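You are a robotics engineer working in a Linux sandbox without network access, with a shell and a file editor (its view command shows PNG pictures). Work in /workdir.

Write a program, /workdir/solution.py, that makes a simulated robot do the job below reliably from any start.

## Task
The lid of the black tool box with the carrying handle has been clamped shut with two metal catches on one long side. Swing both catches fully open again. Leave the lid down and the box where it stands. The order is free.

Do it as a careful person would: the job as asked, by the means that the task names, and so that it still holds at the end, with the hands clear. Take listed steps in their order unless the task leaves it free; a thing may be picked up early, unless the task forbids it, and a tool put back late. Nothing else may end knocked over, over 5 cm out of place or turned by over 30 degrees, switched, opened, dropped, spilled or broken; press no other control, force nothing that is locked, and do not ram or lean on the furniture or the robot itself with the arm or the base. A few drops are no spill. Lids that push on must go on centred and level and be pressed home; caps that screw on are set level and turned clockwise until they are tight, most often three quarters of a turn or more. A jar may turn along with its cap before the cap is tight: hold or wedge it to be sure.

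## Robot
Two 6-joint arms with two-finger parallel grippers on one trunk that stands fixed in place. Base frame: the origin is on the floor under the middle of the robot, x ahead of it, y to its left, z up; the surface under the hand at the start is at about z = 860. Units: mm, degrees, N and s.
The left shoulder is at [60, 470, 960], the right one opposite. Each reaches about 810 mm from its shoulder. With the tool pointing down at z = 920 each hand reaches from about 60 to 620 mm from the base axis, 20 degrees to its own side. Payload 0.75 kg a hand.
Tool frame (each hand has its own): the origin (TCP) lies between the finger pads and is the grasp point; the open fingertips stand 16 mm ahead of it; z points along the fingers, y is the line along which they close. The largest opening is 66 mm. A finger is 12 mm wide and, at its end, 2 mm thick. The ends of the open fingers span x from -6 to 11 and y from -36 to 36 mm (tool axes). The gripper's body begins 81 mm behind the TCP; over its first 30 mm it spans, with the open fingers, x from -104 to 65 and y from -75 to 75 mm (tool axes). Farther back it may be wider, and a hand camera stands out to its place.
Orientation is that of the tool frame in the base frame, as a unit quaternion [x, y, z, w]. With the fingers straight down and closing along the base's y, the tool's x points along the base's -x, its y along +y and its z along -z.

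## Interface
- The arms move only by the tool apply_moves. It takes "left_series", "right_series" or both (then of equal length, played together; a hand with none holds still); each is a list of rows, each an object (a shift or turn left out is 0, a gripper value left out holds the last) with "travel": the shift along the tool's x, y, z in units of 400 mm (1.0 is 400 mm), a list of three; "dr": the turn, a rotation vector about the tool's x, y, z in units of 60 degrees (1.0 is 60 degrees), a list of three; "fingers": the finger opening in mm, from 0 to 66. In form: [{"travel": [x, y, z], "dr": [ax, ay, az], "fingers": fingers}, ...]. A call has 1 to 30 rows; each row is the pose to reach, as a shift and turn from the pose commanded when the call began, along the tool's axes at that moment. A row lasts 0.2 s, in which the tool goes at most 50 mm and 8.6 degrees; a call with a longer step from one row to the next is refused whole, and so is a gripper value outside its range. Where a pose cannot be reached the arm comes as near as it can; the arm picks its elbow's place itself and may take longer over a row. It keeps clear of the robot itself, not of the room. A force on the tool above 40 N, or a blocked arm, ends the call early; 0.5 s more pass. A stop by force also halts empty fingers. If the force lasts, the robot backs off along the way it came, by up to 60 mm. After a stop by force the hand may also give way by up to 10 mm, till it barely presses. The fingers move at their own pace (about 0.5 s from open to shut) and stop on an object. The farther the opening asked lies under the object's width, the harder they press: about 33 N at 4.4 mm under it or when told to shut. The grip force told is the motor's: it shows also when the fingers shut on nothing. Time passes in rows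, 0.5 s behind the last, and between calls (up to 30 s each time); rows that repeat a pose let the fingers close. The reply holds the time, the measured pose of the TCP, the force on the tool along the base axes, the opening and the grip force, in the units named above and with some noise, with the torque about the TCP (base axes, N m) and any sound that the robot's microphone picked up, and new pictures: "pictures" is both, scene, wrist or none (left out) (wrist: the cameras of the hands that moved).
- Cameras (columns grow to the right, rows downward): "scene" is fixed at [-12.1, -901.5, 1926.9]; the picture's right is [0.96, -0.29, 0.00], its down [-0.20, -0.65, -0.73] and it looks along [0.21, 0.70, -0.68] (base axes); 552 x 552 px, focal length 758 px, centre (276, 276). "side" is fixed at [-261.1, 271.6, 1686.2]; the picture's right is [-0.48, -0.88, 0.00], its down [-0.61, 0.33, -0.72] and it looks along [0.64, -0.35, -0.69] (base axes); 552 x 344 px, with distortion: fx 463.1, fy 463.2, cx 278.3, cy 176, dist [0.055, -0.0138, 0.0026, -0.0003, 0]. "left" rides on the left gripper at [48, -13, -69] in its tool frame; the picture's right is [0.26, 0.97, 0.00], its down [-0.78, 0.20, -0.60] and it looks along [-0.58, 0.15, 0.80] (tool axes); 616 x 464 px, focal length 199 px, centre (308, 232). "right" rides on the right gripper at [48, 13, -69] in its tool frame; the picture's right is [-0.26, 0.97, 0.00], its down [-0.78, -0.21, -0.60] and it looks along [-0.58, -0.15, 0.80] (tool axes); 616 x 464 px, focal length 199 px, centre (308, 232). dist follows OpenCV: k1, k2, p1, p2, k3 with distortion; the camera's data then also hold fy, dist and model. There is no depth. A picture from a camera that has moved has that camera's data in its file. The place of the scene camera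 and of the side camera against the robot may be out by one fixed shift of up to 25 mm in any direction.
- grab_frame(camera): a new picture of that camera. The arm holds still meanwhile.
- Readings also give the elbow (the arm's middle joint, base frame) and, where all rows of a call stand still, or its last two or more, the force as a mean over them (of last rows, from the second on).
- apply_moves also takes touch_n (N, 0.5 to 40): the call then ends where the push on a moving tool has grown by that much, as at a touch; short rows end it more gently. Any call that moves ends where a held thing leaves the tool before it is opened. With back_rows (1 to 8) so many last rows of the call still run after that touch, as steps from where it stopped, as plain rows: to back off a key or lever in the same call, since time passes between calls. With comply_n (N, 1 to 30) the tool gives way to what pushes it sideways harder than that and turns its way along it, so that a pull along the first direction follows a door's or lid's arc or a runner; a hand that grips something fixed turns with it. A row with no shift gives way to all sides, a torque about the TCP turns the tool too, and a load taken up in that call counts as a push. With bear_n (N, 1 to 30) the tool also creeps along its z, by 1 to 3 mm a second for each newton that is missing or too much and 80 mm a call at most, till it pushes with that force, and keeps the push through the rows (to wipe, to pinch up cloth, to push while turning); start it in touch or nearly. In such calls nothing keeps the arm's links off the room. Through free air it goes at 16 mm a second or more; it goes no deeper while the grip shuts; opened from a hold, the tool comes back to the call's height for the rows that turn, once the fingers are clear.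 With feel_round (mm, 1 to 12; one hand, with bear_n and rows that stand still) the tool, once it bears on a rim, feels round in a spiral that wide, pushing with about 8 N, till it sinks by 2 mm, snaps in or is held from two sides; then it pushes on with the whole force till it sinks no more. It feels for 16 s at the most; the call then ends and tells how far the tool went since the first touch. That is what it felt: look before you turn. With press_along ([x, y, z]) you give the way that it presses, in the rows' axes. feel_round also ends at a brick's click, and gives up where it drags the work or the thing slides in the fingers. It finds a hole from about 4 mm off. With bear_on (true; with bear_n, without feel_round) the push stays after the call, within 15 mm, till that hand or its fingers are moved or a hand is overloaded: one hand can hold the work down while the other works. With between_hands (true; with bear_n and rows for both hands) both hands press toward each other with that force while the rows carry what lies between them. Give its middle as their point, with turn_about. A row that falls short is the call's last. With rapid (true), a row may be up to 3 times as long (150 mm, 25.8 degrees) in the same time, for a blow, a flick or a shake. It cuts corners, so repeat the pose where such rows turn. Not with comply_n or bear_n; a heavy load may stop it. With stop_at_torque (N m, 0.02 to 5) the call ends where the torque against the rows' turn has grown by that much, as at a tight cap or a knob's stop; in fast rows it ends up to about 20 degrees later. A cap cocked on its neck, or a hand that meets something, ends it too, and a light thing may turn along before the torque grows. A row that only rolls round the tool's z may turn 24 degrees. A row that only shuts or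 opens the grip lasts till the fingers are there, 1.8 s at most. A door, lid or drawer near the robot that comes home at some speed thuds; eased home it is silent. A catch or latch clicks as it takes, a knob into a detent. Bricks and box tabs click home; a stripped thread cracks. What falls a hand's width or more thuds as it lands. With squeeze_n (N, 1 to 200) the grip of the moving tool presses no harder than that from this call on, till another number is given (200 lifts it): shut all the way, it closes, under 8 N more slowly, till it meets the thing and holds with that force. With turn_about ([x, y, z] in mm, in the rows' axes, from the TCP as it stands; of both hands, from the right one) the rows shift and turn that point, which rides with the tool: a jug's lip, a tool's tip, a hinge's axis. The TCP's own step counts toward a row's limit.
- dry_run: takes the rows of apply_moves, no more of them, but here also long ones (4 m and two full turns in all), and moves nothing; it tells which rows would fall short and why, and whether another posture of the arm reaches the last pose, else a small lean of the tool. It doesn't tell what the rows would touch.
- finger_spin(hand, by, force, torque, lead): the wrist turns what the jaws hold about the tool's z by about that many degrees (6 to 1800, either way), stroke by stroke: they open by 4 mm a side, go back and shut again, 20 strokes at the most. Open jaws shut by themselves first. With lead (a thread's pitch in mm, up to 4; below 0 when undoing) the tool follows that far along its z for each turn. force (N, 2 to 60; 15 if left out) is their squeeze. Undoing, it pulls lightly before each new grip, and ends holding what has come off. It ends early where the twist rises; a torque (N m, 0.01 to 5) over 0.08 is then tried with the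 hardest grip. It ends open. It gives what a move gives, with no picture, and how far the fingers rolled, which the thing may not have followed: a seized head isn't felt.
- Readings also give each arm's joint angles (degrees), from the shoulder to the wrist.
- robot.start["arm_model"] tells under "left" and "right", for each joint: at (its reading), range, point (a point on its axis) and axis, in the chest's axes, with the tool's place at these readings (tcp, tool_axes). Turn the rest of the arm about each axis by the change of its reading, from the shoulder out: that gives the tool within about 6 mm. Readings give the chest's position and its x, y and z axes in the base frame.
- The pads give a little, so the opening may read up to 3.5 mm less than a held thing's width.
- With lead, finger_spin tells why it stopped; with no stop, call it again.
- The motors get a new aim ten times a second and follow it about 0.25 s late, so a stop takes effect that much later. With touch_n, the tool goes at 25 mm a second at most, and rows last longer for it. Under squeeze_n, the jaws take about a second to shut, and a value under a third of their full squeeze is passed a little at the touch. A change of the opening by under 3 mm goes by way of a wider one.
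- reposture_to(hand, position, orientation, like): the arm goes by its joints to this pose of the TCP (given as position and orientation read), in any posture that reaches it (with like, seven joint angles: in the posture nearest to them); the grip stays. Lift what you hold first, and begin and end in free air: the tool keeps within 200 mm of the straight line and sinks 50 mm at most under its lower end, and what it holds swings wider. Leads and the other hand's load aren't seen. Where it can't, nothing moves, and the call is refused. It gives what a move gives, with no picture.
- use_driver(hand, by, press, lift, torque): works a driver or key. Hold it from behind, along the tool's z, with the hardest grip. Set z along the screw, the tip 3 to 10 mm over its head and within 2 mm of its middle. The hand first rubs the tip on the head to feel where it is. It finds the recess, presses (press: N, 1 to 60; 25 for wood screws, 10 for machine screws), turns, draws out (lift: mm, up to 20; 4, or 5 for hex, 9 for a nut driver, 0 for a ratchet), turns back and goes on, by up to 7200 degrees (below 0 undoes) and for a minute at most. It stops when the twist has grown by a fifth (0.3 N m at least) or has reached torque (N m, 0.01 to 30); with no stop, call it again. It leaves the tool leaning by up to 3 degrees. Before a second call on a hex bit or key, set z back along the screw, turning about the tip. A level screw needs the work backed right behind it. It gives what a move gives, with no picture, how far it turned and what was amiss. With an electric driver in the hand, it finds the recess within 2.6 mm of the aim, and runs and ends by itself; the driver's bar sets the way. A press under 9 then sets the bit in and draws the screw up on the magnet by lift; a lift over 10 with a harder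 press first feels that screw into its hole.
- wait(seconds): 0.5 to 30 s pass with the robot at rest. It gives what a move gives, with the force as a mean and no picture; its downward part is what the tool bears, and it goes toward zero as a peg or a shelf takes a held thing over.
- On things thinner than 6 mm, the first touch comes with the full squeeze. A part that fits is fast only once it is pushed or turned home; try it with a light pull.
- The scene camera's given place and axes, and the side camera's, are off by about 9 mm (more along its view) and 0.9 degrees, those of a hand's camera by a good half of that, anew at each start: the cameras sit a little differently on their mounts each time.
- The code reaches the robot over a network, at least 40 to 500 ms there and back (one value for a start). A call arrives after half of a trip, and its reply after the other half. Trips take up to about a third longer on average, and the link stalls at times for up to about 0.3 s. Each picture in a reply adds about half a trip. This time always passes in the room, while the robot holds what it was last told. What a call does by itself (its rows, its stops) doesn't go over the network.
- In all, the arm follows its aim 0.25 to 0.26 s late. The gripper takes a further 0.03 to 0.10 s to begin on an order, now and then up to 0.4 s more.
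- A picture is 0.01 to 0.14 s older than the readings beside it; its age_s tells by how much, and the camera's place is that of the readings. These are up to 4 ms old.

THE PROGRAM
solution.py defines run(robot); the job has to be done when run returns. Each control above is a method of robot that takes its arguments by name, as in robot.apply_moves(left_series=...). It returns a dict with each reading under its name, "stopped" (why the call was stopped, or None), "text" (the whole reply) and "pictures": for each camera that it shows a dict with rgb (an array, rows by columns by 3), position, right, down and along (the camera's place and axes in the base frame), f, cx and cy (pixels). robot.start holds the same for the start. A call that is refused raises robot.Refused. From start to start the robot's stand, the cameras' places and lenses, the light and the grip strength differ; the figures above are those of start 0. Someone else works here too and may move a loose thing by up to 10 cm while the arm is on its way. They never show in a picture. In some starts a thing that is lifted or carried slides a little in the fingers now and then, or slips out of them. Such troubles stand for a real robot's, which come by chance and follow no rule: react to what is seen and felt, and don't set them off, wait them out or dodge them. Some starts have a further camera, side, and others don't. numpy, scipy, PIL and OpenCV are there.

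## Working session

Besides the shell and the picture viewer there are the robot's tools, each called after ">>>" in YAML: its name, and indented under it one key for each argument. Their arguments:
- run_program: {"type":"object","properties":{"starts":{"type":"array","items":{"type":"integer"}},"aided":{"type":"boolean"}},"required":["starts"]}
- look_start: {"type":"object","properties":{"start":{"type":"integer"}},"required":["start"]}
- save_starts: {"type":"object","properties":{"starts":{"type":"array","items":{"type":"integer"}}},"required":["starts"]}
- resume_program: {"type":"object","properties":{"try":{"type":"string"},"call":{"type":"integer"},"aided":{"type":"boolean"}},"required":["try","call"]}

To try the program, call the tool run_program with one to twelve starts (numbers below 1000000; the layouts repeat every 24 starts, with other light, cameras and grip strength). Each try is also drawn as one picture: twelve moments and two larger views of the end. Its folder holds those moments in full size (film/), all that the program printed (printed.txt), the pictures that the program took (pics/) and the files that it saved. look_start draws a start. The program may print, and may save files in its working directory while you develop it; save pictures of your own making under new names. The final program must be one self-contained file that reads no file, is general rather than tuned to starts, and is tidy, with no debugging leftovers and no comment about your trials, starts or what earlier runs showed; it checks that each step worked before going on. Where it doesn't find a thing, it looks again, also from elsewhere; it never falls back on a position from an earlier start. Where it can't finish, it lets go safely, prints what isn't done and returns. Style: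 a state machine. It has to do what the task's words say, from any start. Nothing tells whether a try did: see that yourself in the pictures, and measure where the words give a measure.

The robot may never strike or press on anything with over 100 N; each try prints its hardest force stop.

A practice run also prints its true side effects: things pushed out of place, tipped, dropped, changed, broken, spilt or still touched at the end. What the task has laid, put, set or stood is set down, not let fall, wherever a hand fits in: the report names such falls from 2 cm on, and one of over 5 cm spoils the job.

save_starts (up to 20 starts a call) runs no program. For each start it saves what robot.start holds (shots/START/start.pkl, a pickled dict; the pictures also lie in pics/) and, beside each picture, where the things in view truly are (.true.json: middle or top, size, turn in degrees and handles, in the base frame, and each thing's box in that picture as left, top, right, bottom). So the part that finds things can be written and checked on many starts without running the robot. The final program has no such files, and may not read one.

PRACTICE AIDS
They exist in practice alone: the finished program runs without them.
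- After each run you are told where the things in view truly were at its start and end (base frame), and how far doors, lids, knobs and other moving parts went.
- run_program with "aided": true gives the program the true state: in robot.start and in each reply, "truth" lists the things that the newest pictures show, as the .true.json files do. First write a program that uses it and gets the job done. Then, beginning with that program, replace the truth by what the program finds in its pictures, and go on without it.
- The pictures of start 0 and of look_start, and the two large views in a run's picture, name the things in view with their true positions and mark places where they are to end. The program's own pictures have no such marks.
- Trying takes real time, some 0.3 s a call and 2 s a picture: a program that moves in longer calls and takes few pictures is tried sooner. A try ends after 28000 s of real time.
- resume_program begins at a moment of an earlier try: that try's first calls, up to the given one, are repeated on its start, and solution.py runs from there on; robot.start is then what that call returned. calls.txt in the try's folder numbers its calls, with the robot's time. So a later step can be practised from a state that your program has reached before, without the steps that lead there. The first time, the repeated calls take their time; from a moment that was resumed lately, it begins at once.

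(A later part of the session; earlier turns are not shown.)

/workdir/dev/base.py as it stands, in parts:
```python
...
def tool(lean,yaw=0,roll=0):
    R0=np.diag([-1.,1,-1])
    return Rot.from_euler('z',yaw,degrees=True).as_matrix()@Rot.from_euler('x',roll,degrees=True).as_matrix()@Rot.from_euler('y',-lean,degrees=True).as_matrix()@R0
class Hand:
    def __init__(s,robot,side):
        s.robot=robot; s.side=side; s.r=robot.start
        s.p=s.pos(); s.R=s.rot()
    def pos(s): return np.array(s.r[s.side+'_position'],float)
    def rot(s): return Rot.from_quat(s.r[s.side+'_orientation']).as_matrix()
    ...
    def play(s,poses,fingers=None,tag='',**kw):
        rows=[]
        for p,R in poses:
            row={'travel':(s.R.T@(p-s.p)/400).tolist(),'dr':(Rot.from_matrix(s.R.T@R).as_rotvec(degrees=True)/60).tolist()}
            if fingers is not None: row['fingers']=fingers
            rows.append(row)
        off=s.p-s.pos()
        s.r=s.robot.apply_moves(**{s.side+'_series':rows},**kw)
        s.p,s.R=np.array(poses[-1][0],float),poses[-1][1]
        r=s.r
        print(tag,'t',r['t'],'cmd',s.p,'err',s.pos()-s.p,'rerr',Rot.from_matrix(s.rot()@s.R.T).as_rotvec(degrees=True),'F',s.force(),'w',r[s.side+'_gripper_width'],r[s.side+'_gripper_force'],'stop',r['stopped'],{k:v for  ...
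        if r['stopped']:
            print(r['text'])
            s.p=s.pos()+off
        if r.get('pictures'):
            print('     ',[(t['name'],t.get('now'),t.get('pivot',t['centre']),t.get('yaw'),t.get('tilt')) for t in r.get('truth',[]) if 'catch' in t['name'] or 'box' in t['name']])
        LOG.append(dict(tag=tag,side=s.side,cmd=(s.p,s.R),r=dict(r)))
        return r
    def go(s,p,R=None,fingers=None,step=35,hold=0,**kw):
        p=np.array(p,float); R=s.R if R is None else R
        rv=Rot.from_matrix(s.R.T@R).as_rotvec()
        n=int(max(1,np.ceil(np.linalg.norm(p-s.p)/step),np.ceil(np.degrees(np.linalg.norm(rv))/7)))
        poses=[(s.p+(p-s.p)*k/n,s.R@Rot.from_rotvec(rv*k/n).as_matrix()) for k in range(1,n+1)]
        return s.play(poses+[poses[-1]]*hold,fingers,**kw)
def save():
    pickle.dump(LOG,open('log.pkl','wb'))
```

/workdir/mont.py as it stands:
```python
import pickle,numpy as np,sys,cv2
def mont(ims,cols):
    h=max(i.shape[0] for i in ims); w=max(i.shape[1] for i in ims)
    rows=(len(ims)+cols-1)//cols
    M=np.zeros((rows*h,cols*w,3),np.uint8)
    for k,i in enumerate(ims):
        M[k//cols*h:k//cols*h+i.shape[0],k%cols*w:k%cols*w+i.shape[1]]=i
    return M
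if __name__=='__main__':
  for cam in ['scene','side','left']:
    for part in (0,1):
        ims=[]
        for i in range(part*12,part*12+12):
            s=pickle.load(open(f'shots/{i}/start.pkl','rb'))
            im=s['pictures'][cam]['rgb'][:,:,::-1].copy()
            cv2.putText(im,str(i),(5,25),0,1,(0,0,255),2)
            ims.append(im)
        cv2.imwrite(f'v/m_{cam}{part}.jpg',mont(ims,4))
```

View /workdir/v/log.jpg

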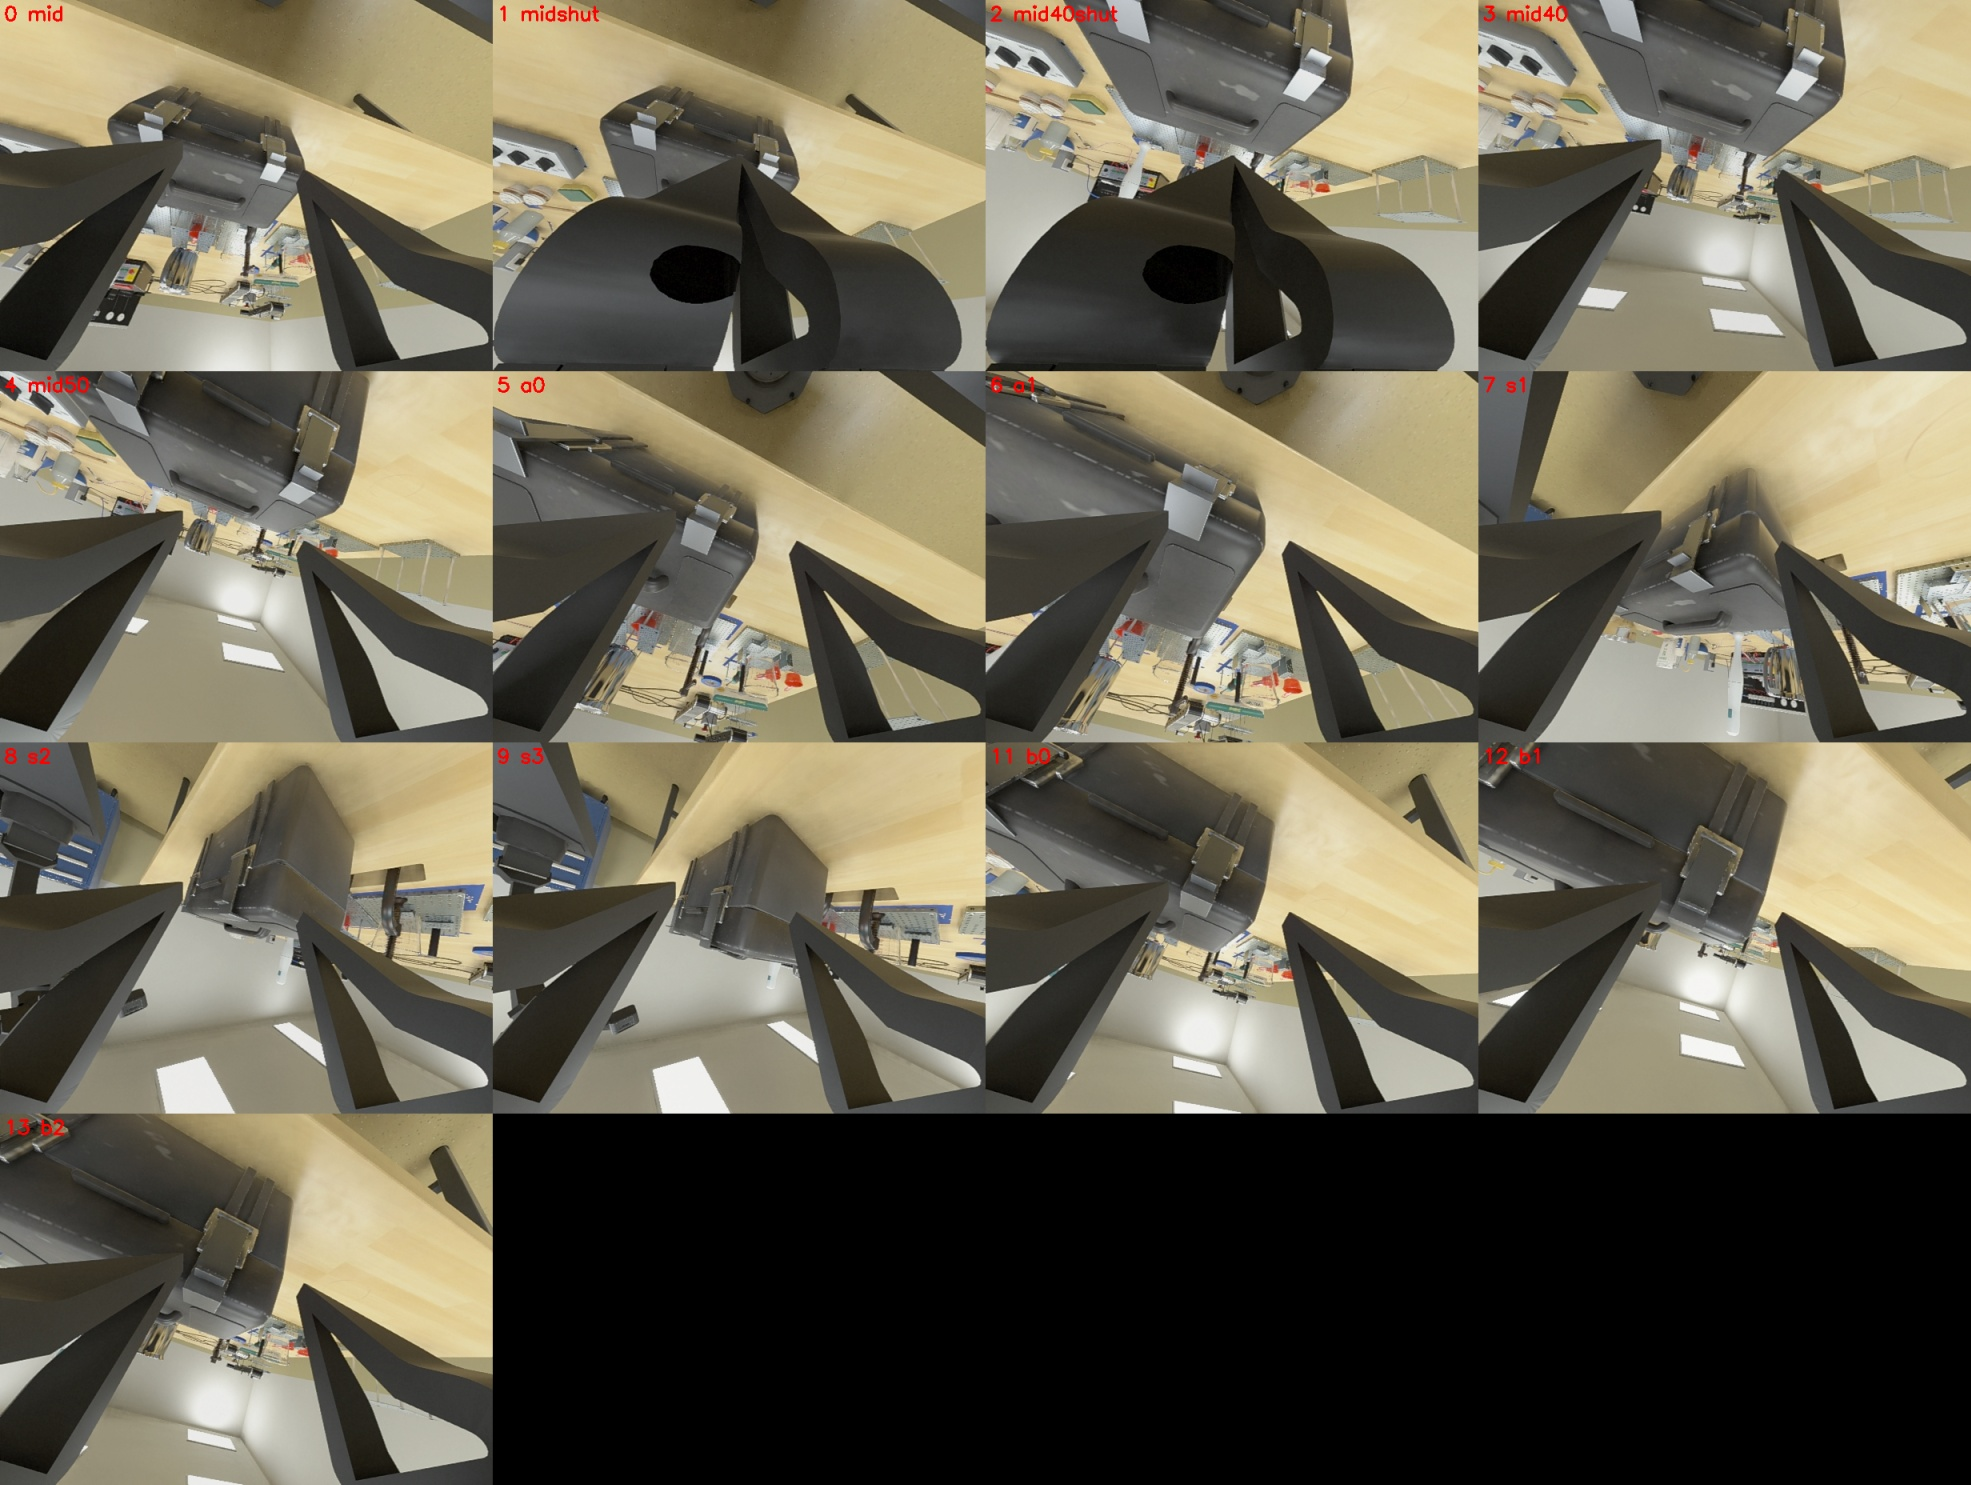

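```bash
cd /workdir && cat > ba.py <<'E'
import pickle,json,numpy as np,itertools
from scipy.optimize import least_squares
from scipy.spatial.transform import Rotation as Rot
np.set_printoptions(precision=1,suppress=True,linewidth=200)
V=[]
for i in range(24):
    s=pickle.load(open(f'shots/{i}/start.pkl','rb'))
    allth={}
    for c in s['pictures']:
        for t in json.load(open(f'shots/{i}/pics/000_{c}.true.json'))['things']: allth[t['name']]=t
    O=np.array(allth['black spares box']['centre'])*[1,1,0]+[-96.5,0,965]
    for c,p in s['pictures'].items():
        if c=='side': continue
        th={t['name']:t for t in json.load(open(f'shots/{i}/pics/000_{c}.true.json'))['things'] if 'box' in t}
        if 'left catch' in th and 'right catch' in th: V.append((i,c,p,th,O))
print(len(V))
C=np.array(list(itertools.product([0,1],repeat=3)))
def cam(p,x):
    R=np.array([p['right'],p['down'],p['along']]).T
    return p['position']+x[:3],Rot.from_rotvec(np.radians(x[3:])).as_matrix()@R
def res1(v,x,g):
    i,c,p,th,O=v; pos,R=cam(p,x); out=[]; h,w=p['rgb'].shape[:2]
    for n,b,off in (('left catch',g[:6],84),('right catch',g[:6],-84),('black spares box',g[6:12],0),('black spares box lid',g[12:18],0)):
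        if n not in th: continue
        X=b[:3]+C*(b[3:]-b[:3])+[0,off,0]+O
        q=(X-pos)@R; uv=q[:,:2]/q[:,2:]*p['f']+[p['cx'],p['cy']]
        e=np.r_[uv.min(0),uv.max(0)]-th[n]['box']-np.r_[g[18],g[18],g[19],g[19]]
        B=th[n]['box']; ok=np.array([B[0]>0,B[1]>0,B[2]<w,B[3]<h])
        out+=list(e*ok/0.3)
    return np.r_[out,x[:3]/(12 if c=='scene' else 8),x[3:]/(0.7 if c=='scene' else 2.5)]
g0=np.array([-14,-14,-3,28,14,78, 0,-150,-105,190,150,18, 0,-150,18,190,150,100,0,0.])
def res(z):
    return np.concatenate([res1(v,z[20+6*k:26+6*k],z[:20]) for k,v in enumerate(V)])
z0=np.r_[g0,np.zeros(6*len(V))]
from scipy.sparse import lil_matrix
ns=[len(res1(v,np.zeros(6),g0)) for v in V]; S=lil_matrix((sum(ns),len(z0))); o=0
for k,n in enumerate(ns): S[o:o+n,:20]=1; S[o:o+n,20+6*k:26+6*k]=1; o+=n
from scipy.optimize._numdiff import approx_derivative
r=least_squares(res,z0,jac=lambda z:approx_derivative(res,z,sparsity=S).toarray(),max_nfev=40)
print(r.x[:6],r.x[6:12],r.x[12:18],r.x[18:20],np.sqrt(np.mean(r.fun**2)))
out=[]
for k,v in enumerate(V):
    x=r.x[20+6*k:26+6*k]
    if v[1]!='scene': print(v[0],v[1],x,np.sqrt(np.mean(res1(v,x,r.x[:20])**2)).round(1))
    out.append((v[0],v[1],*cam(v[2],x),v[4]))
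pickle.dump(out,open('dev/ba.pkl','wb'))
E
python3 ba.py
```

```text
42
[19.5  3.2 18.  19.8 22.8 68. ] [  59.7 -152.2  -76.7  130.9  158.9  -76.7] [  35.1 -117.3   22.7  173.   144.5   69. ] [11.7 -7.3] 36.50247065001275
0 left [33.4 18.6 18.5 -0.9  9.4  1.5] 29.7
1 right [-26.7  92.1  72.9  -8.8  -1.  -14.1] 54.0
1 left [  5.8 -52.9  10.1   8.3  -1.5   9.8] 27.4
2 left [  4.2 -92.9  40.8  11.9   6.2  12.8] 30.5
3 left [17.5 28.6 -4.5 -2.8 -4.8 -1.4] 26.2
4 right [ 25.2 -60.5 -33.    7.5  -5.6  16.9] 71.1
4 left [ -1.8 -40.1   8.5   5.5  -4.1   8.2] 26.1
5 left [ -0.8 -39.5   4.3   6.   -5.3   3. ] 21.1
6 left [  0.9 -30.7  -6.3   9.5   0.3   5.2] 30.0
7 left [  4.7 -30.7  20.4   4.2   2.9   7.3] 25.8
9 right [ 32.  -60.4 -43.3   4.1  -5.8  14.8] 71.9
10 left [  5.4 -62.6  35.1   8.7   0.3   7.1] 38.8
11 left [-49.6 -50.7   9.8   7.3  -3.   15.4] 39.2
14 left [35.2 15.7  7.1 -3.2  9.1  4. ] 32.3
18 left [ 22.9 -59.1  38.1   8.2   3.3  14.3] 32.6
19 left [ 16.3 -64.3  36.1   7.8   6.4  13.3] 32.6
20 left [ 54.8 101.6 -61.6 -11.6  -7.7 -20.8] 82.8
22 left [  4.8 -59.3  26.2  11.8  -1.6   9.2] 33.8
```

```bash
cd /workdir && python3 - <<'E'
import re
s=open('ba.py').read()
s=s.replace("""        X=b[:3]+C*(b[3:]-b[:3])+[0,off,0]+O
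""","""        X=b[:3]+C*(b[3:]-b[:3])+[0,off,0]+O
        if off:
            bx=lambda lo,hi:np.array(lo)+C*(np.array(hi)-lo)
            X=np.r_[bx([-1.5,b[1],b[2]],[1.5,b[4],b[5]]),bx([-1.5,b[1],b[5]-2],[b[3],b[4],b[5]]),bx([b[0],-12,63],[0,12,65])]+[0,off,0]+O
""").replace("if c=='side': continue","if c!='scene': continue").replace("out+=list(e*ok/0.3)","out+=list(e*ok/(0.3 if off else 5))").replace("if v[1]!='scene': print","print")
open('ba.py','w').write(s)
E
python3 ba.py
```

```text
24
[ -6.6  -8.7 -17.4  35.8  17.5  63.6] [  27.1 -145.2 -100.8  114.4  173.2  -83.8] [  13.4 -140.8    0.4  178.8  138.6   57.9] [0.  1.6] 3.786530792867201
0 scene [ 37.4   1.7 -31.5   0.6   0.9  -0.5] 2.4
1 scene [ 34.7  24.1 -67.4   2.    0.7   1.2] 1.8
2 scene [-0.4 10.2 -2.6  1.1  0.5 -0.2] 1.6
3 scene [ -6.6 -16.5  17.7   0.4   0.4  -0.4] 1.6
4 scene [ 28.7  13.2 -66.6   2.2   1.2   0.9] 1.8
5 scene [-34.4  28.8 140.3  -6.4  -4.    2. ] 7.2
6 scene [ 17.3  -9.1 -21.9   0.7  -0.4   1.8] 2.7
7 scene [ 37.3  23.6 -39.5   1.7   2.2   0.3] 4.9
8 scene [  0.2  19.9 -27.2   0.3  -0.6  -0.2] 2.3
9 scene [ 13.7  12.2 -51.    0.9   1.5  -0.7] 3.1
10 scene [  6.4  17.7 -22.1   0.4   0.2   0.1] 2.4
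11 scene [ 36.7  23.7 -31.5   1.4   2.8   0.5] 5.6
12 scene [ 44.3   7.  -66.7   3.4   2.   -0.6] 3.5
13 scene [18.7  1.7 -7.5  1.  -0.5  0.4] 1.8
14 scene [-24.9  -1.1  -6.9   0.3  -0.4  -0.2] 2.3
15 scene [ -9.3  44.1 130.7  -4.7  -3.8   1.4] 5.2
16 scene [ 33.1 -28.3  13.5   1.3   0.8   0.5] 1.8
17 scene [ 18.6  20.5 -37.9   0.8   0.9  -0.9] 2.5
18 scene [27.5 28.2 18.4 -1.8  2.5 -2.6] 3.1
19 scene [ 19.7  15.1 -38.7   0.   -0.5   1.5] 4.4
20 scene [-9.6 46.9 72.8 -6.1 -2.4  1.4] 4.0
21 scene [ -4.4 -29.6 225.3  -8.1  -8.5   2. ] 8.3
22 scene [ 23.9  45.1 -40.6   0.6   2.7  -0.4] 3.1
23 scene [  8.7  19.6 -24.3  -0.1  -0.7  -0.5] 3.2
```

```bash
cd /workdir && cat > ov.py <<'E'
import pickle,json,numpy as np,cv2
from mont import mont
def load(i,c):
    s=pickle.load(open(f'shots/{i}/start.pkl','rb'))
    th={}
    for cc in s['pictures']:
        for t in json.load(open(f'shots/{i}/pics/000_{cc}.true.json'))['things']: th[t['name']]=t
    O=np.array(th['black spares box']['centre'])*[1,1,0]+[-96.5,0,965]
    return s['pictures'][c],O,{t['name']:t for t in json.load(open(f'shots/{i}/pics/000_{c}.true.json'))['things'] if 'box' in t}
if __name__=='__main__':
  ims=[]
  for i,c in [(18,'scene'),(20,'scene'),(13,'scene'),(22,'scene'),(3,'scene'),(12,'scene')]:
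    p,O,th=load(i,c)
    R=np.array([p['right'],p['down'],p['along']]).T
    B=np.array([t['box'] for n,t in th.items() if 'box' in n or 'catch' in n]); lo=np.maximum(B[:,:2].min(0)-10,0); hi=B[:,2:].max(0)+10
    S=650/max(hi-lo)
    im=cv2.resize(p['rgb'][lo[1]:hi[1],lo[0]:hi[0],::-1],None,fx=S,fy=S,interpolation=cv2.INTER_CUBIC); im=(255*(im/255.)**0.6).astype(np.uint8)
    for b in B: cv2.rectangle(im,tuple(((b[:2]-lo)*S).astype(int)),tuple(((b[2:]-lo)*S).astype(int)),(255,0,255),1)
    ims.append(im)
  cv2.imwrite('v/z.jpg',mont(ims,3))
E
python3 ov.py
```

```text
(no output)
```

View /workdir/v/z.jpg

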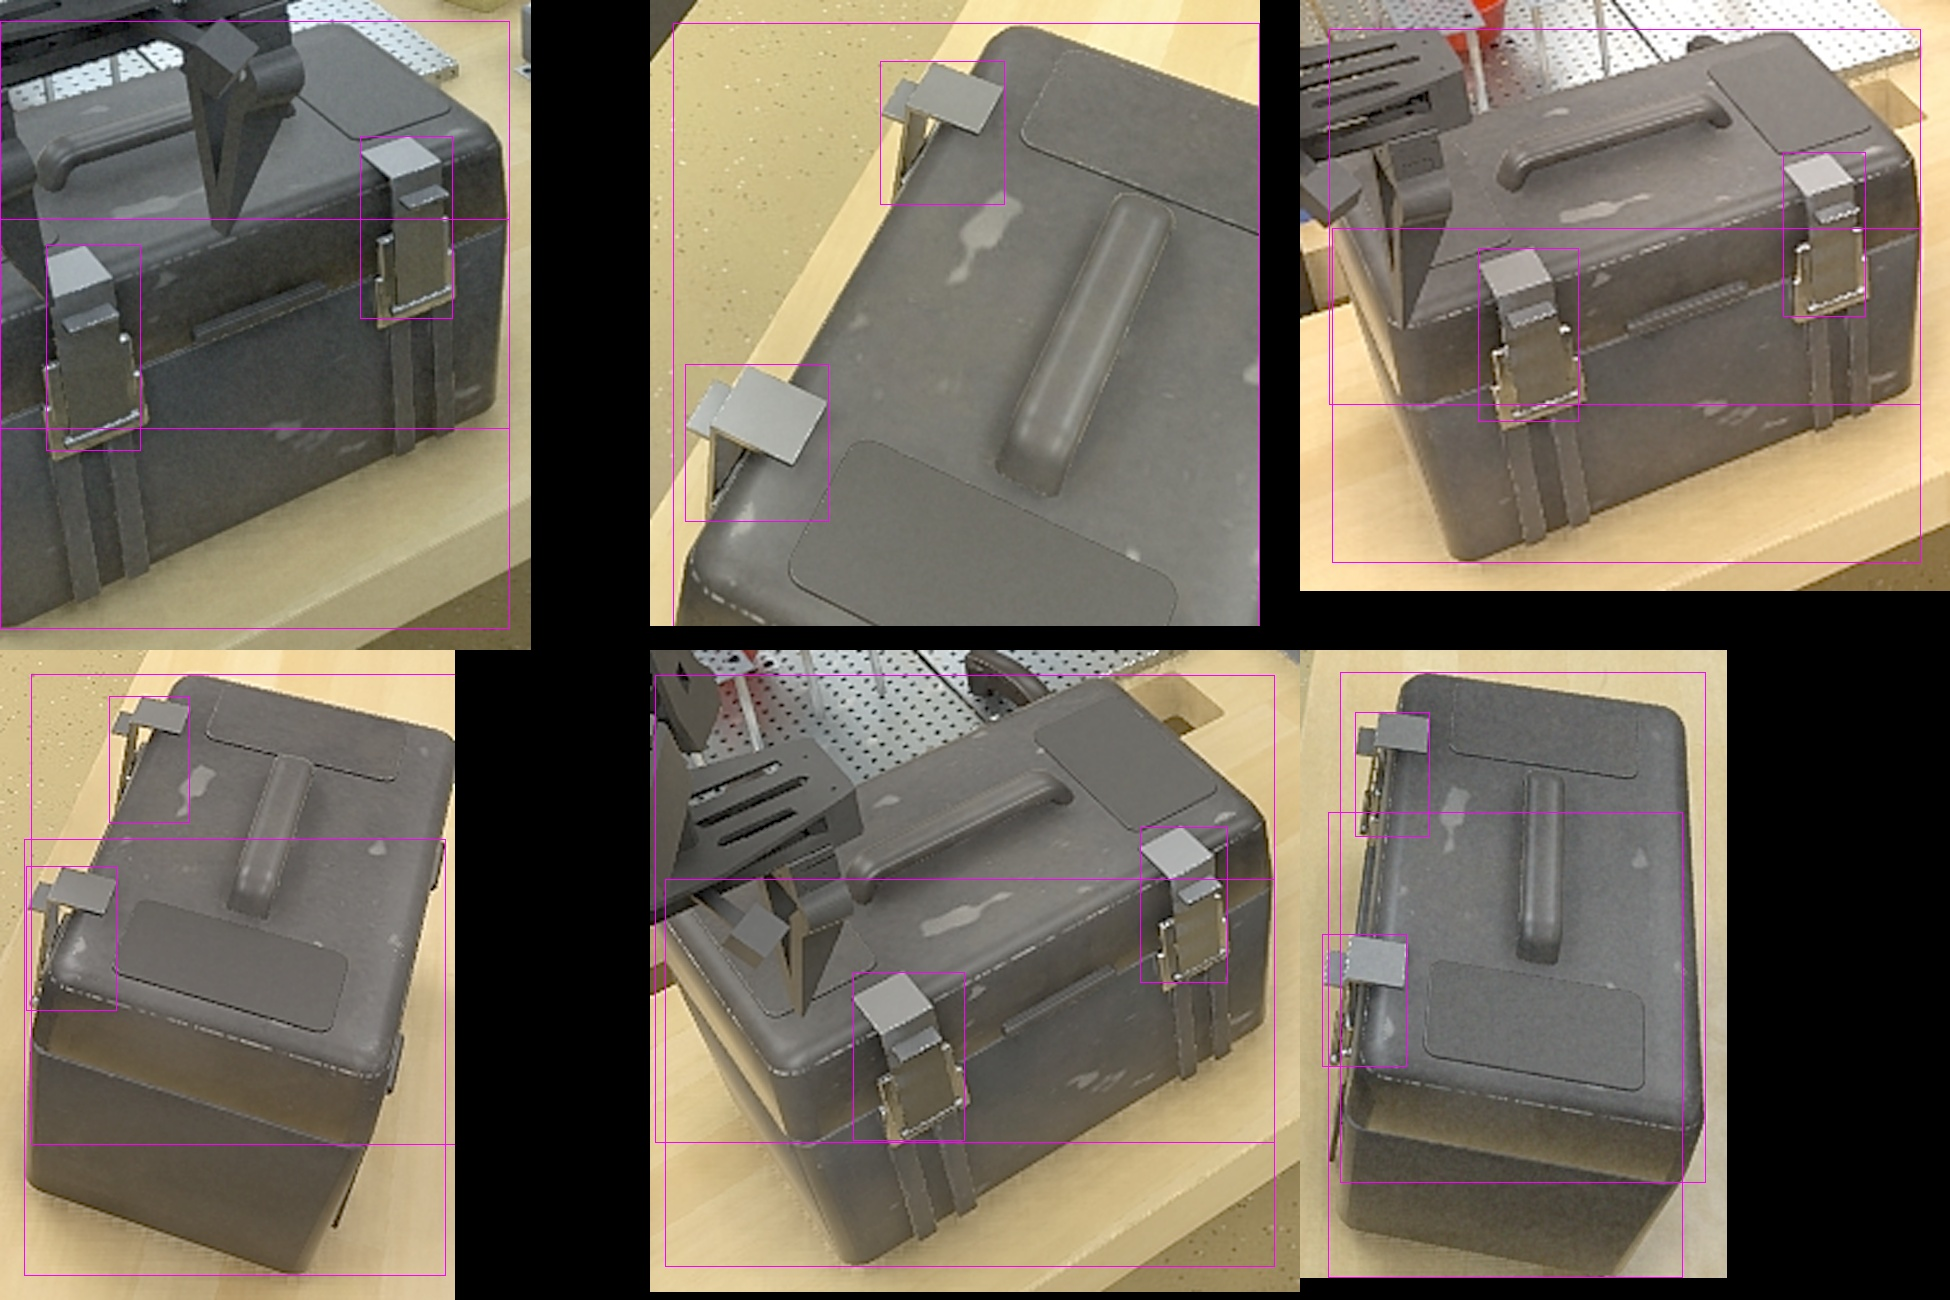

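```bash
cd /workdir && cat > geo.py <<'E'
import pickle,json,numpy as np,cv2,sys
from scipy.optimize import least_squares
from scipy.spatial.transform import Rotation as Rot
from scipy.ndimage import map_coordinates
from mont import mont
from ov import load
np.set_printoptions(precision=1,suppress=True,linewidth=200)
G0=dict(top=78,x0=-1.5,x1=28,hw=14,tabx=-14,tabz=65,tabw=12,bx=83,by=144,br=14,sx=89,sy=150,sr=14,lx=85,ly=146,lr=14,lz=68,fil=8,px=6,pw=20,pz0=-10,pz1=18)
def rr(hx,hy,r,z):
    a=np.radians(np.linspace(0,90,6)); out=[]
    for k,(sx,sy) in enumerate([(1,1),(-1,1),(-1,-1),(1,-1)]):
        t=a+k*np.pi/2
        out.append(np.c_[96.5+sx*(hx-r)+r*np.cos(t),sy*(hy-r)+r*np.sin(t),np.full(len(t),z)])
    return np.vstack(out)
def hullpts(g):
    P=[rr(g['bx'],g['by'],g['br'],-105),rr(g['sx'],g['sy'],g['sr'],18.5)]
    for a in np.radians([0,22,45,68,90]):
        d=g['fil']*(1-np.cos(a)); P.append(rr(g['lx']-d,g['ly']-d,g['lr']-d,g['lz']-g['fil']*(1-np.sin(a))))
    return np.vstack(P)
def segs(g,front):
    S=[]
    for y in (84,-84):
        q=[[g['x0'],y-g['hw'],g['top']],[g['x1'],y-g['hw'],g['top']],[g['x1'],y+g['hw'],g['top']],[g['x0'],y+g['hw'],g['top']]]
        S+=[(q[k],q[(k+1)%4]) for k in range(4)]
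        q=[[g['x0']-3,y+g['tabw'],g['tabz']],[g['tabx'],y+g['tabw'],g['tabz']],[g['tabx'],y-g['tabw'],g['tabz']],[g['x0']-3,y-g['tabw'],g['tabz']]]
        S+=[(q[k],q[k+1]) for k in range(3)]
        if front:
            q=[[g['px'],y+g['pw'],g['pz1']],[g['px'],y+g['pw'],g['pz0']],[g['px'],y-g['pw'],g['pz0']],[g['px'],y-g['pw'],g['pz1']]]
            S+=[(q[k],q[k+1]) for k in range(3)]
    return np.array(S,float)
class View:
    def __init__(s,p,O,th,name):
        s.p=p; s.name=name; s.pos=p['position']-O; s.R=np.array([p['right'],p['down'],p['along']]).T; s.x=np.zeros(6); s.th=th
        s.L=cv2.GaussianBlur(np.sqrt(p['rgb'].astype(np.float32)),(0,0),0.6)
        s.front=s.pos[0]<-0.6*abs(s.pos[1])
    def proj(s,X,x=None):
        x=s.x if x is None else x
        X=Rot.from_rotvec(np.radians(x[3:])).apply(X-[10,0,70])+[10,0,70]+x[:3]
        q=(X-s.pos)@s.R; return q[:,:2]/q[:,2:]*s.p['f']+[s.p['cx']-.5,s.p['cy']-.5]
    def draw(s,g,size=640):
        H=s.proj(hullpts(g)); E=s.proj(segs(g,s.front).reshape(-1,3)); A=np.r_[H,E]
        lo=np.maximum(A.min(0)-10,0).astype(int); hi=np.minimum(A.max(0)+10,s.p['rgb'].shape[1::-1]).astype(int); S=size/max(hi-lo)
        im=cv2.resize(s.p['rgb'][lo[1]:hi[1],lo[0]:hi[0],::-1],None,fx=S,fy=S,interpolation=cv2.INTER_CUBIC); im=(255*(im/255.)**0.6).astype(np.uint8)
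        f=lambda u:np.round((u-lo+.5)*S-.5).astype(np.int32)
        cv2.polylines(im,[cv2.convexHull(f(H))],True,(0,255,0),1); cv2.polylines(im,list(f(E).reshape(-1,2,2)),False,(0,0,255),1)
        return im
if __name__=='__main__':
    ims=[]
    for i,c in [(18,'scene'),(20,'scene'),(13,'scene'),(22,'scene'),(3,'scene'),(12,'scene')]:
        v=View(*load(i,c),(i,c)); ims.append(v.draw(G0,480))
    cv2.imwrite('v/z.jpg',mont(ims,3))
E
python3 geo.py
```

```text
(no output)
```

View /workdir/v/z.jpg

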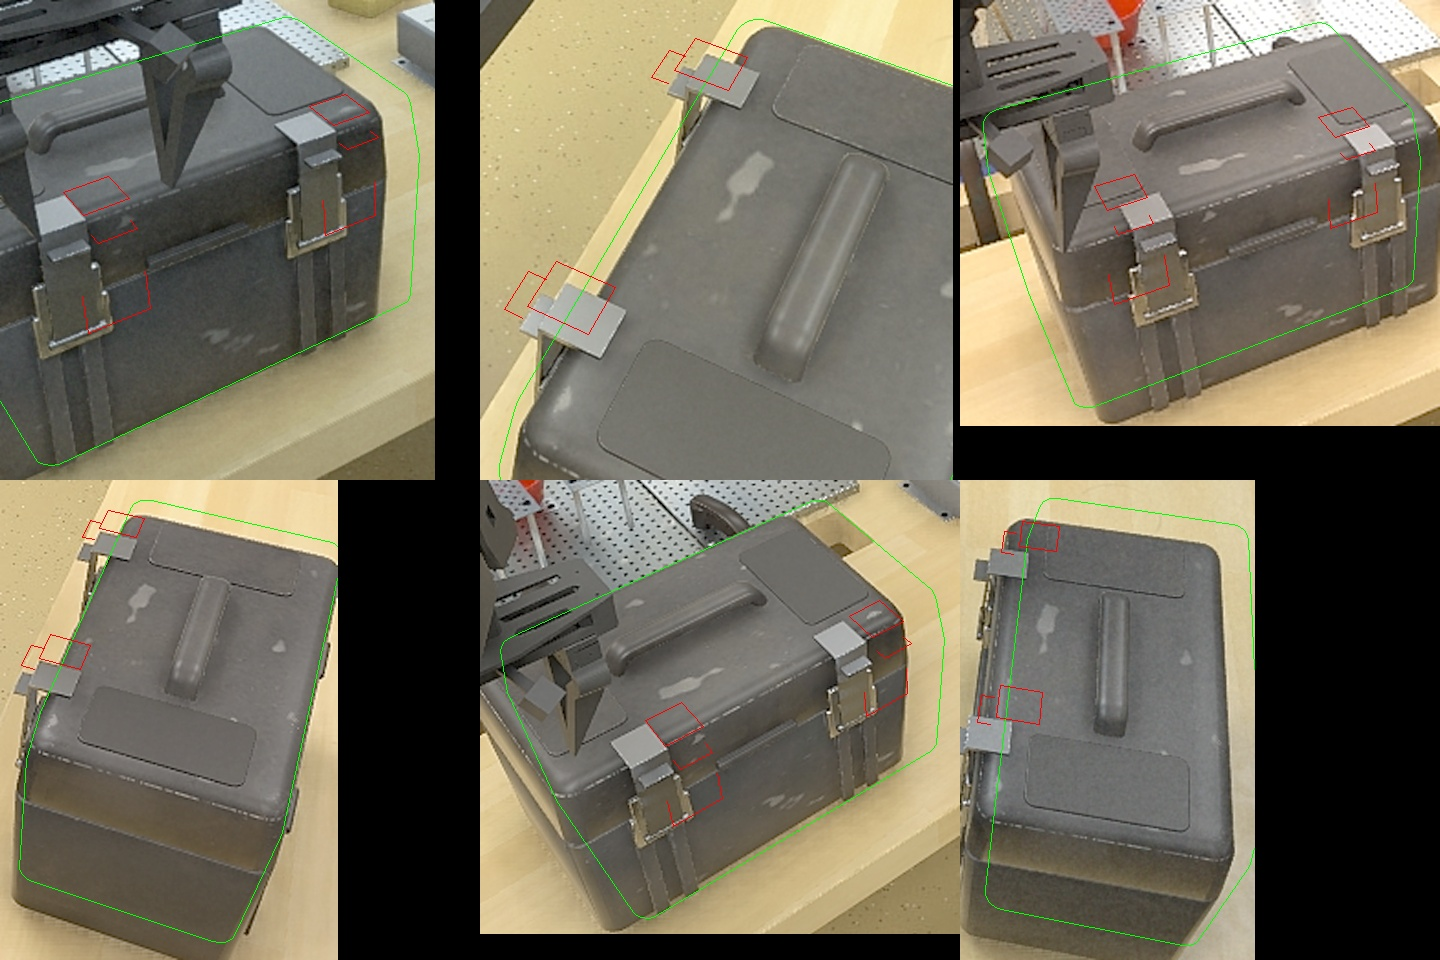

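```bash
cd /workdir && cat > geo2.py <<'E'
from geo import *
import itertools
keys=list(G0)
def init(v,g):
    h,w=v.p['rgb'].shape[:2]
    def f(x):
        out=[]
        for n,y in (('left catch',84),('right catch',-84)):
            if n not in v.th: continue
            E=segs(g,False).reshape(-1,3); E=E[E[:,1]*y>0]; E=np.r_[E,[[-2,y-15,-2],[-2,y+15,-2],[2,y-15,-2],[2,y+15,-2]]]
            u=v.proj(E,x)+.5; B=v.th[n]['box']; ok=np.array([B[0]>0,B[1]>0,B[2]<w,B[3]<h])
            out+=list((np.r_[u.min(0)-.5,u.max(0)+.5]-B)*ok)
        if 'black spares box' in v.th:
            u=v.proj(hullpts(g)[:48],x)+.5; B=v.th['black spares box']['box']; ok=np.array([B[0]>0,B[1]>0,B[2]<w,B[3]<h])
            out+=list((np.r_[u.min(0)-.5,u.max(0)+.5]-B)*ok*0.3)
        return np.r_[out,x[:3]/30,x[3:]/(1 if v.name[1]=='scene' else 4)]
    v.x=least_squares(f,np.zeros(6),method='lm').x
def samples(v,g):
    H=hullpts(g); U=v.proj(H); idx=cv2.convexHull(U.astype(np.float32),returnPoints=False)[:,0]
    nE=len(segs(g,v.front)); A=np.r_[idx,len(H)+2*np.arange(nE)]; B=np.r_[np.roll(idx,-1),len(H)+2*np.arange(nE)+1]
    U=v.proj(pts(v,g)); out=[]
    for a,b in zip(A,B):
        d=U[b]-U[a]; l=np.linalg.norm(d)
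        if l<0.7: continue
        n=max(1,int(l/(5 if a<len(H) else 2)))
        for t in ((np.arange(n)+.5)/n if a<len(H) else np.linspace(.2,.8,n)): out.append((a,b,t,d[1]/l,-d[0]/l))
    return np.array(out)
def pts(v,g): return np.r_[hullpts(g),segs(g,v.front).reshape(-1,3)]
def measure(v,g,rad):
    S=samples(v,g); U=v.proj(pts(v,g)); a=S[:,0].astype(int); b=S[:,1].astype(int); t=S[:,2:3]; n=S[:,3:]
    u=U[a]*(1-t)+U[b]*t; o=np.arange(-rad-.5,rad+.51,.25); q=u[:,None]+o[None,:,None]*n[:,None]
    pr=np.stack([map_coordinates(v.L[...,c],[q[...,1],q[...,0]],order=3,cval=np.nan) for c in range(3)],-1)
    gr=np.linalg.norm(pr[:,4:]-pr[:,:-4],axis=2); ok=~np.isnan(gr).any(1); gr=np.nan_to_num(gr)
    k=gr.argmax(1); ok&=(k>0)&(k<gr.shape[1]-1)&(gr.max(1)>0.8)
    v.m=(a[ok],b[ok],t[ok],n[ok],(u+o[2:-2][k][:,None]*n)[ok])
def r1(v,P,x):
    a,b,t,n,m=v.m; U=v.proj(P,x); e=((U[a]*(1-t)+U[b]*t-m)*n).sum(1)
    return np.r_[e,x[:3]/60,x[3:]/(2 if v.name[1]=='scene' else 8)]
Vs=[View(*load(i,'scene'),(i,'scene')) for i in range(24)]
L=pickle.load(open('runs/003_start1/log.pkl','rb'))
for k in (0,2,4,5,6,11,13):
    r=L[k]['r']; import glob
    th={t['name']:t for t in r['truth']}
    if k==0: print(th['left catch'])
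for i,c in [(1,'right'),(4,'right'),(9,'right'),(6,'left'),(5,'left'),(4,'left'),(7,'left'),(10,'left')]: Vs.append(View(*load(i,c),(i,c)))
g=dict(G0)
for v in Vs: init(v,g)
z=np.array([g[k] for k in keys],float); z0=z.copy()
for it,rad in enumerate([4,4,3,3,2,2,1.5,1.5,1.5,1.5]):
    g=dict(zip(keys,z)); N=len(z)+6*len(Vs); H=np.zeros((N,N)); bb=np.zeros(N); tot=[]
    for j,v in enumerate(Vs):
        measure(v,g,rad); P=pts(v,g); e=r1(v,P,v.x); J=[]
        for k in keys: J.append((r1(v,pts(v,{**g,k:g[k]+.01}),v.x)-e)/.01)
        for k in range(6): J.append((r1(v,P,v.x+np.eye(6)[k]*.01)-e)/.01)
        J=np.array(J).T; w=1/(1+(e/(rad/4))**2); w[-6:]=1; I=np.r_[np.arange(len(z)),len(z)+6*j+np.arange(6)]
        H[np.ix_(I,I)]+=J.T@(J*w[:,None]); bb[I]+=J.T@(e*w); tot.append(np.median(abs(e)))
    H[:len(z),:len(z)]+=np.eye(len(z))*.02; bb[:len(z)]+=.02*(z-z0)
    for k,val in (('tabz',65),('x0',-1.5)): i=keys.index(k); H[i,i]+=1; bb[i]+=1*(z[i]-val)
    d=-np.linalg.solve(H,bb); z+=d[:len(z)]
    for j,v in enumerate(Vs): v.x=v.x+d[len(z)+6*j:][:6]
print(np.round(tot,2).tolist()); g=dict(zip(keys,z)); print({k:round(float(x),1) for k,x in g.items()})
for v in Vs[24:]: print(v.name,v.x)
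cv2.imwrite('v/z.jpg',mont([Vs[k].draw(g,600) for k in (18,20,13,22,24,27)],3))
pickle.dump((g,[(v.name,v.x) for v in Vs]),open('dev/geo.pkl','wb'))
E
python3 geo2.py
```

```text
{'name': 'left catch', 'centre': [406.0, 134.0, 1012.0], 'handles': [[395.0, 134.0, 1029.0]], 'moves': 'turns', 'axis': [0.0, -1.0, 0.0], 'pivot': [403.0, 134.0, 965.0], 'now': -0.0, 'shut_open': [0.0, 110.0]}
[0.25, 0.25, 0.25, 0.25, 0.25, 0.5, 0.25, 0.5, 0.25, 0.25, 0.25, 0.32, 0.25, 0.25, 0.25, 0.25, 0.25, 0.25, 0.25, 0.5, 0.25, 0.25, 0.25, 0.25, 0.75, 0.66, 0.5, 0.25, 0.25, 0.4, 0.5, 0.5]
{'top': 76.3, 'x0': -1.4, 'x1': 29.3, 'hw': 14.3, 'tabx': -11.9, 'tabz': 63.5, 'tabw': 11.9, 'bx': 82.4, 'by': 141.8, 'br': 13.9, 'sx': 88.4, 'sy': 150.0, 'sr': 13.1, 'lx': 84.2, 'ly': 148.4, 'lr': 15.9, 'lz': 63.9, 'fil': -1.7, 'px': 4.2, 'pw': 22.6, 'pz0': -10.3, 'pz1': 18.0}
(1, 'right') [ -3.2   7.4 -69.7   7.  -11.6  19.4]
(4, 'right') [ 39.1  -7.8 -11.3   2.4  33.8 -15.8]
(9, 'right') [ 38.5   4.8  -1.4   7.8  33.  -10.1]
(6, 'left') [ -0.6 -10.6  11.4   0.7  -5.8   0.3]
(5, 'left') [-22.2  11.7 -20.4  -0.2  -4.8  -1.7]
(4, 'left') [-24.5   1.9 -17.6   3.1  -2.5  -8. ]
(7, 'left') [  1.1  -4.3 -14.1   4.2  -5.1  -7.1]
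(10, 'left') [  7.8  10.4 -63.6 -11.7 -14.8 -15.1]
```

View /workdir/v/z.jpg

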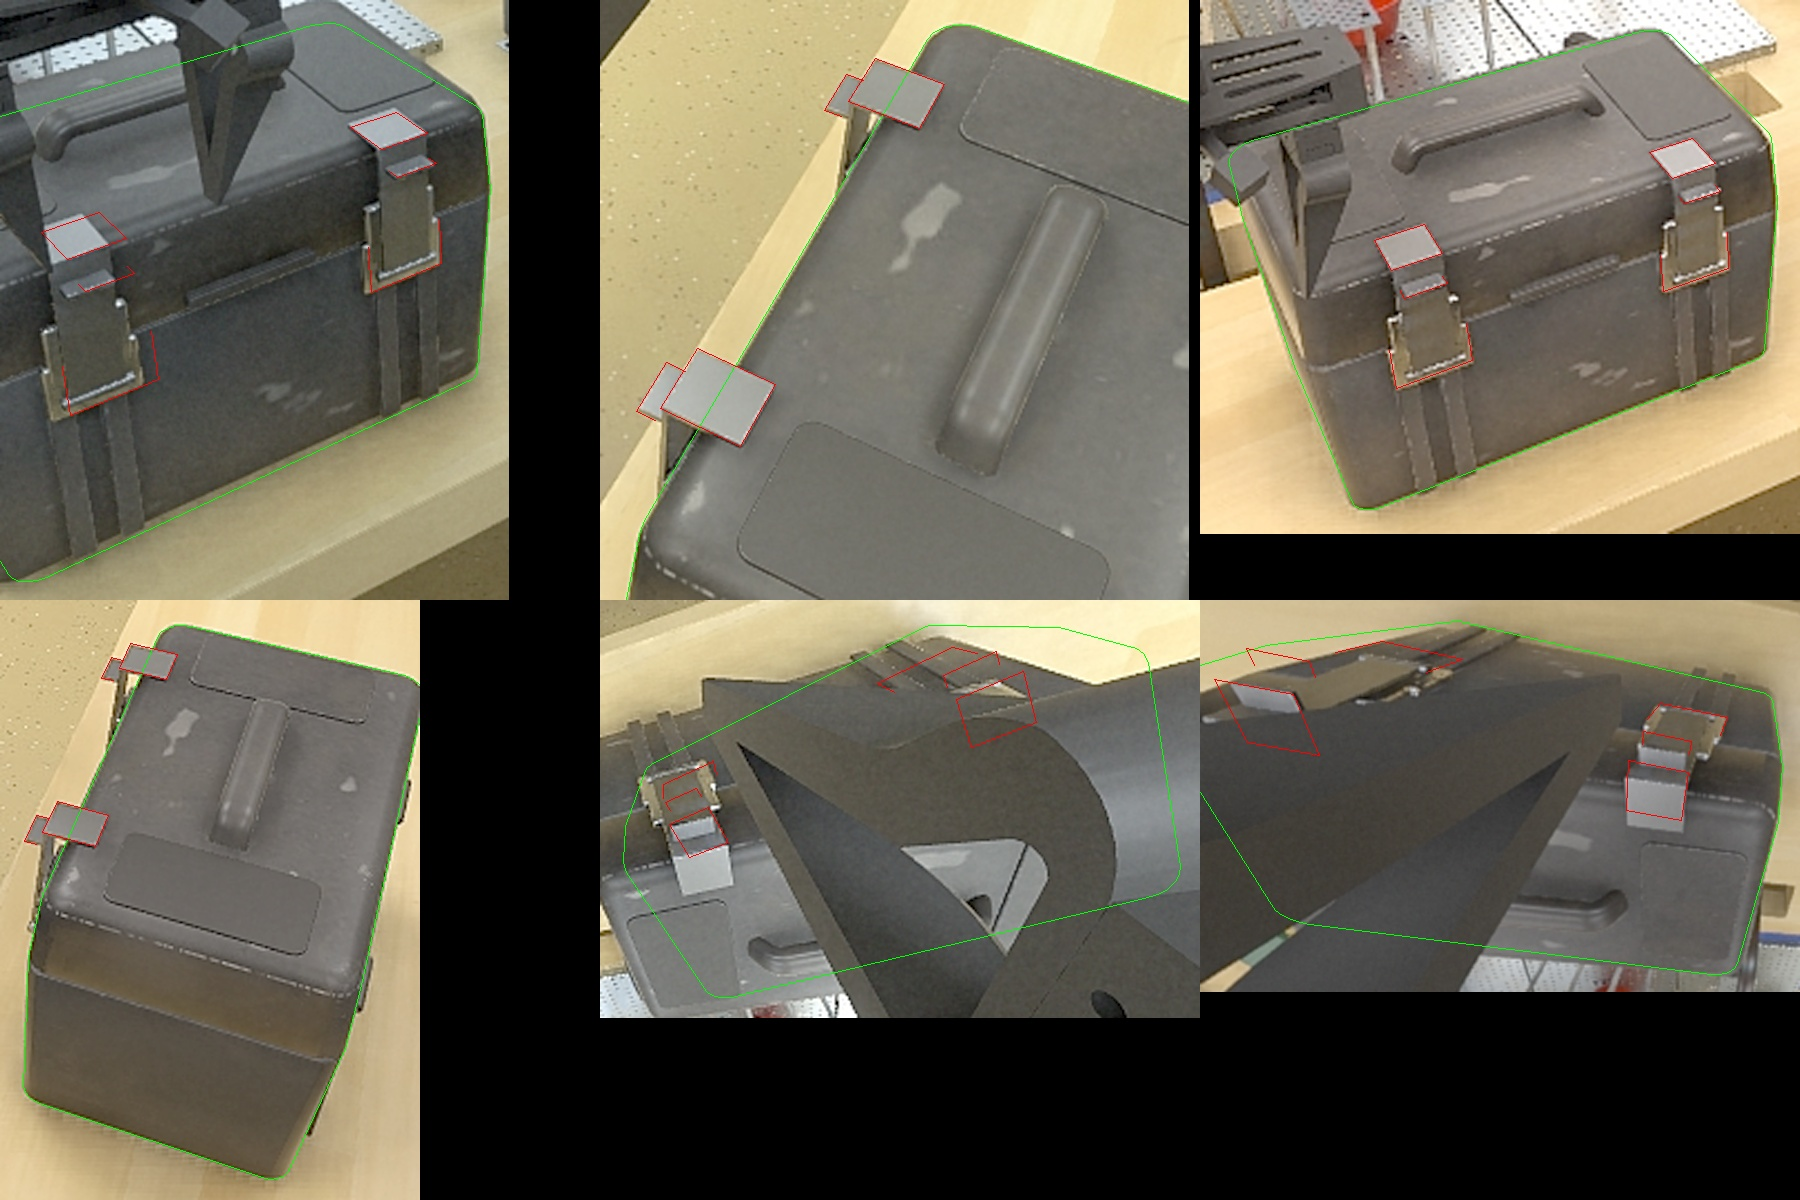

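```bash
cd /workdir && python3 - <<'E'
s=open('dev/base.py').read()
s=s.replace("s.p=s.pos()+off","s.p=s.pos(); s.R=s.rot()").replace("            print(r['text'])\n","")
s=s.replace("""        if r.get('pictures'):
            print('     ',[(t['name'],t.get('now'),t.get('pivot',t['centre']),t.get('yaw'),t.get('tilt')) for t in r.get('truth',[]) if 'catch' in t['name'] or 'box' in t['name']])
""","""        for l in r['text'].split('\\n'):
            if not l.startswith(('t:','left_','right_','chest','left joints','right joints','stops so far')): print('   !',l)
        print('       ',[(t.get('now'),t.get('pivot')) if 'catch' in t['name'] else t['now'] if 'lid' in t['name'] else (t['centre'],t.get('yaw'),t.get('tilt')) for t in r.get('truth',[]) if 'catch' in t['name'] or 'box' in t['name']])
""")
open('dev/base.py','w').write(s)
E
cat dev/base.py > solution.py; cat >> solution.py <<'E'
def run(robot):
    T={t['name']:t for t in robot.start['truth']}
    P=np.array(T['left catch']['pivot'])
    h=Hand(robot,'left')
    R=tool(0,0,-10)
    tip=R@np.array([2.5,0,16])
    def at(x,z,**kw): return h.go(P+[x,0,z]-tip,R,tag=f'{x:.0f},{z:.0f}',**kw)
    try:
        at(-30,140,hold=2,pictures='wrist')
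        at(-30,140,fingers=0,pictures='wrist')
        at(50,100,pictures='wrist')
        for z in (85,78,74,70,66): at(50,z,pictures='wrist' if z in (85,74) else 'none')
        at(50,66,pictures='both')
        for x in (40,30,25,20,15,10,0): at(x,66,step=5,pictures='wrist')
        for a in range(10,121,10):
            at(-62*np.sin(np.radians(a)),62*np.cos(np.radians(a)),step=5,pictures='both' if a%30==0 else 'wrist')
        at(-45,60,step=15,pictures='wrist')
        at(-60,120,pictures='both')
    finally:
        save()
E
```

```text
(no output)
```

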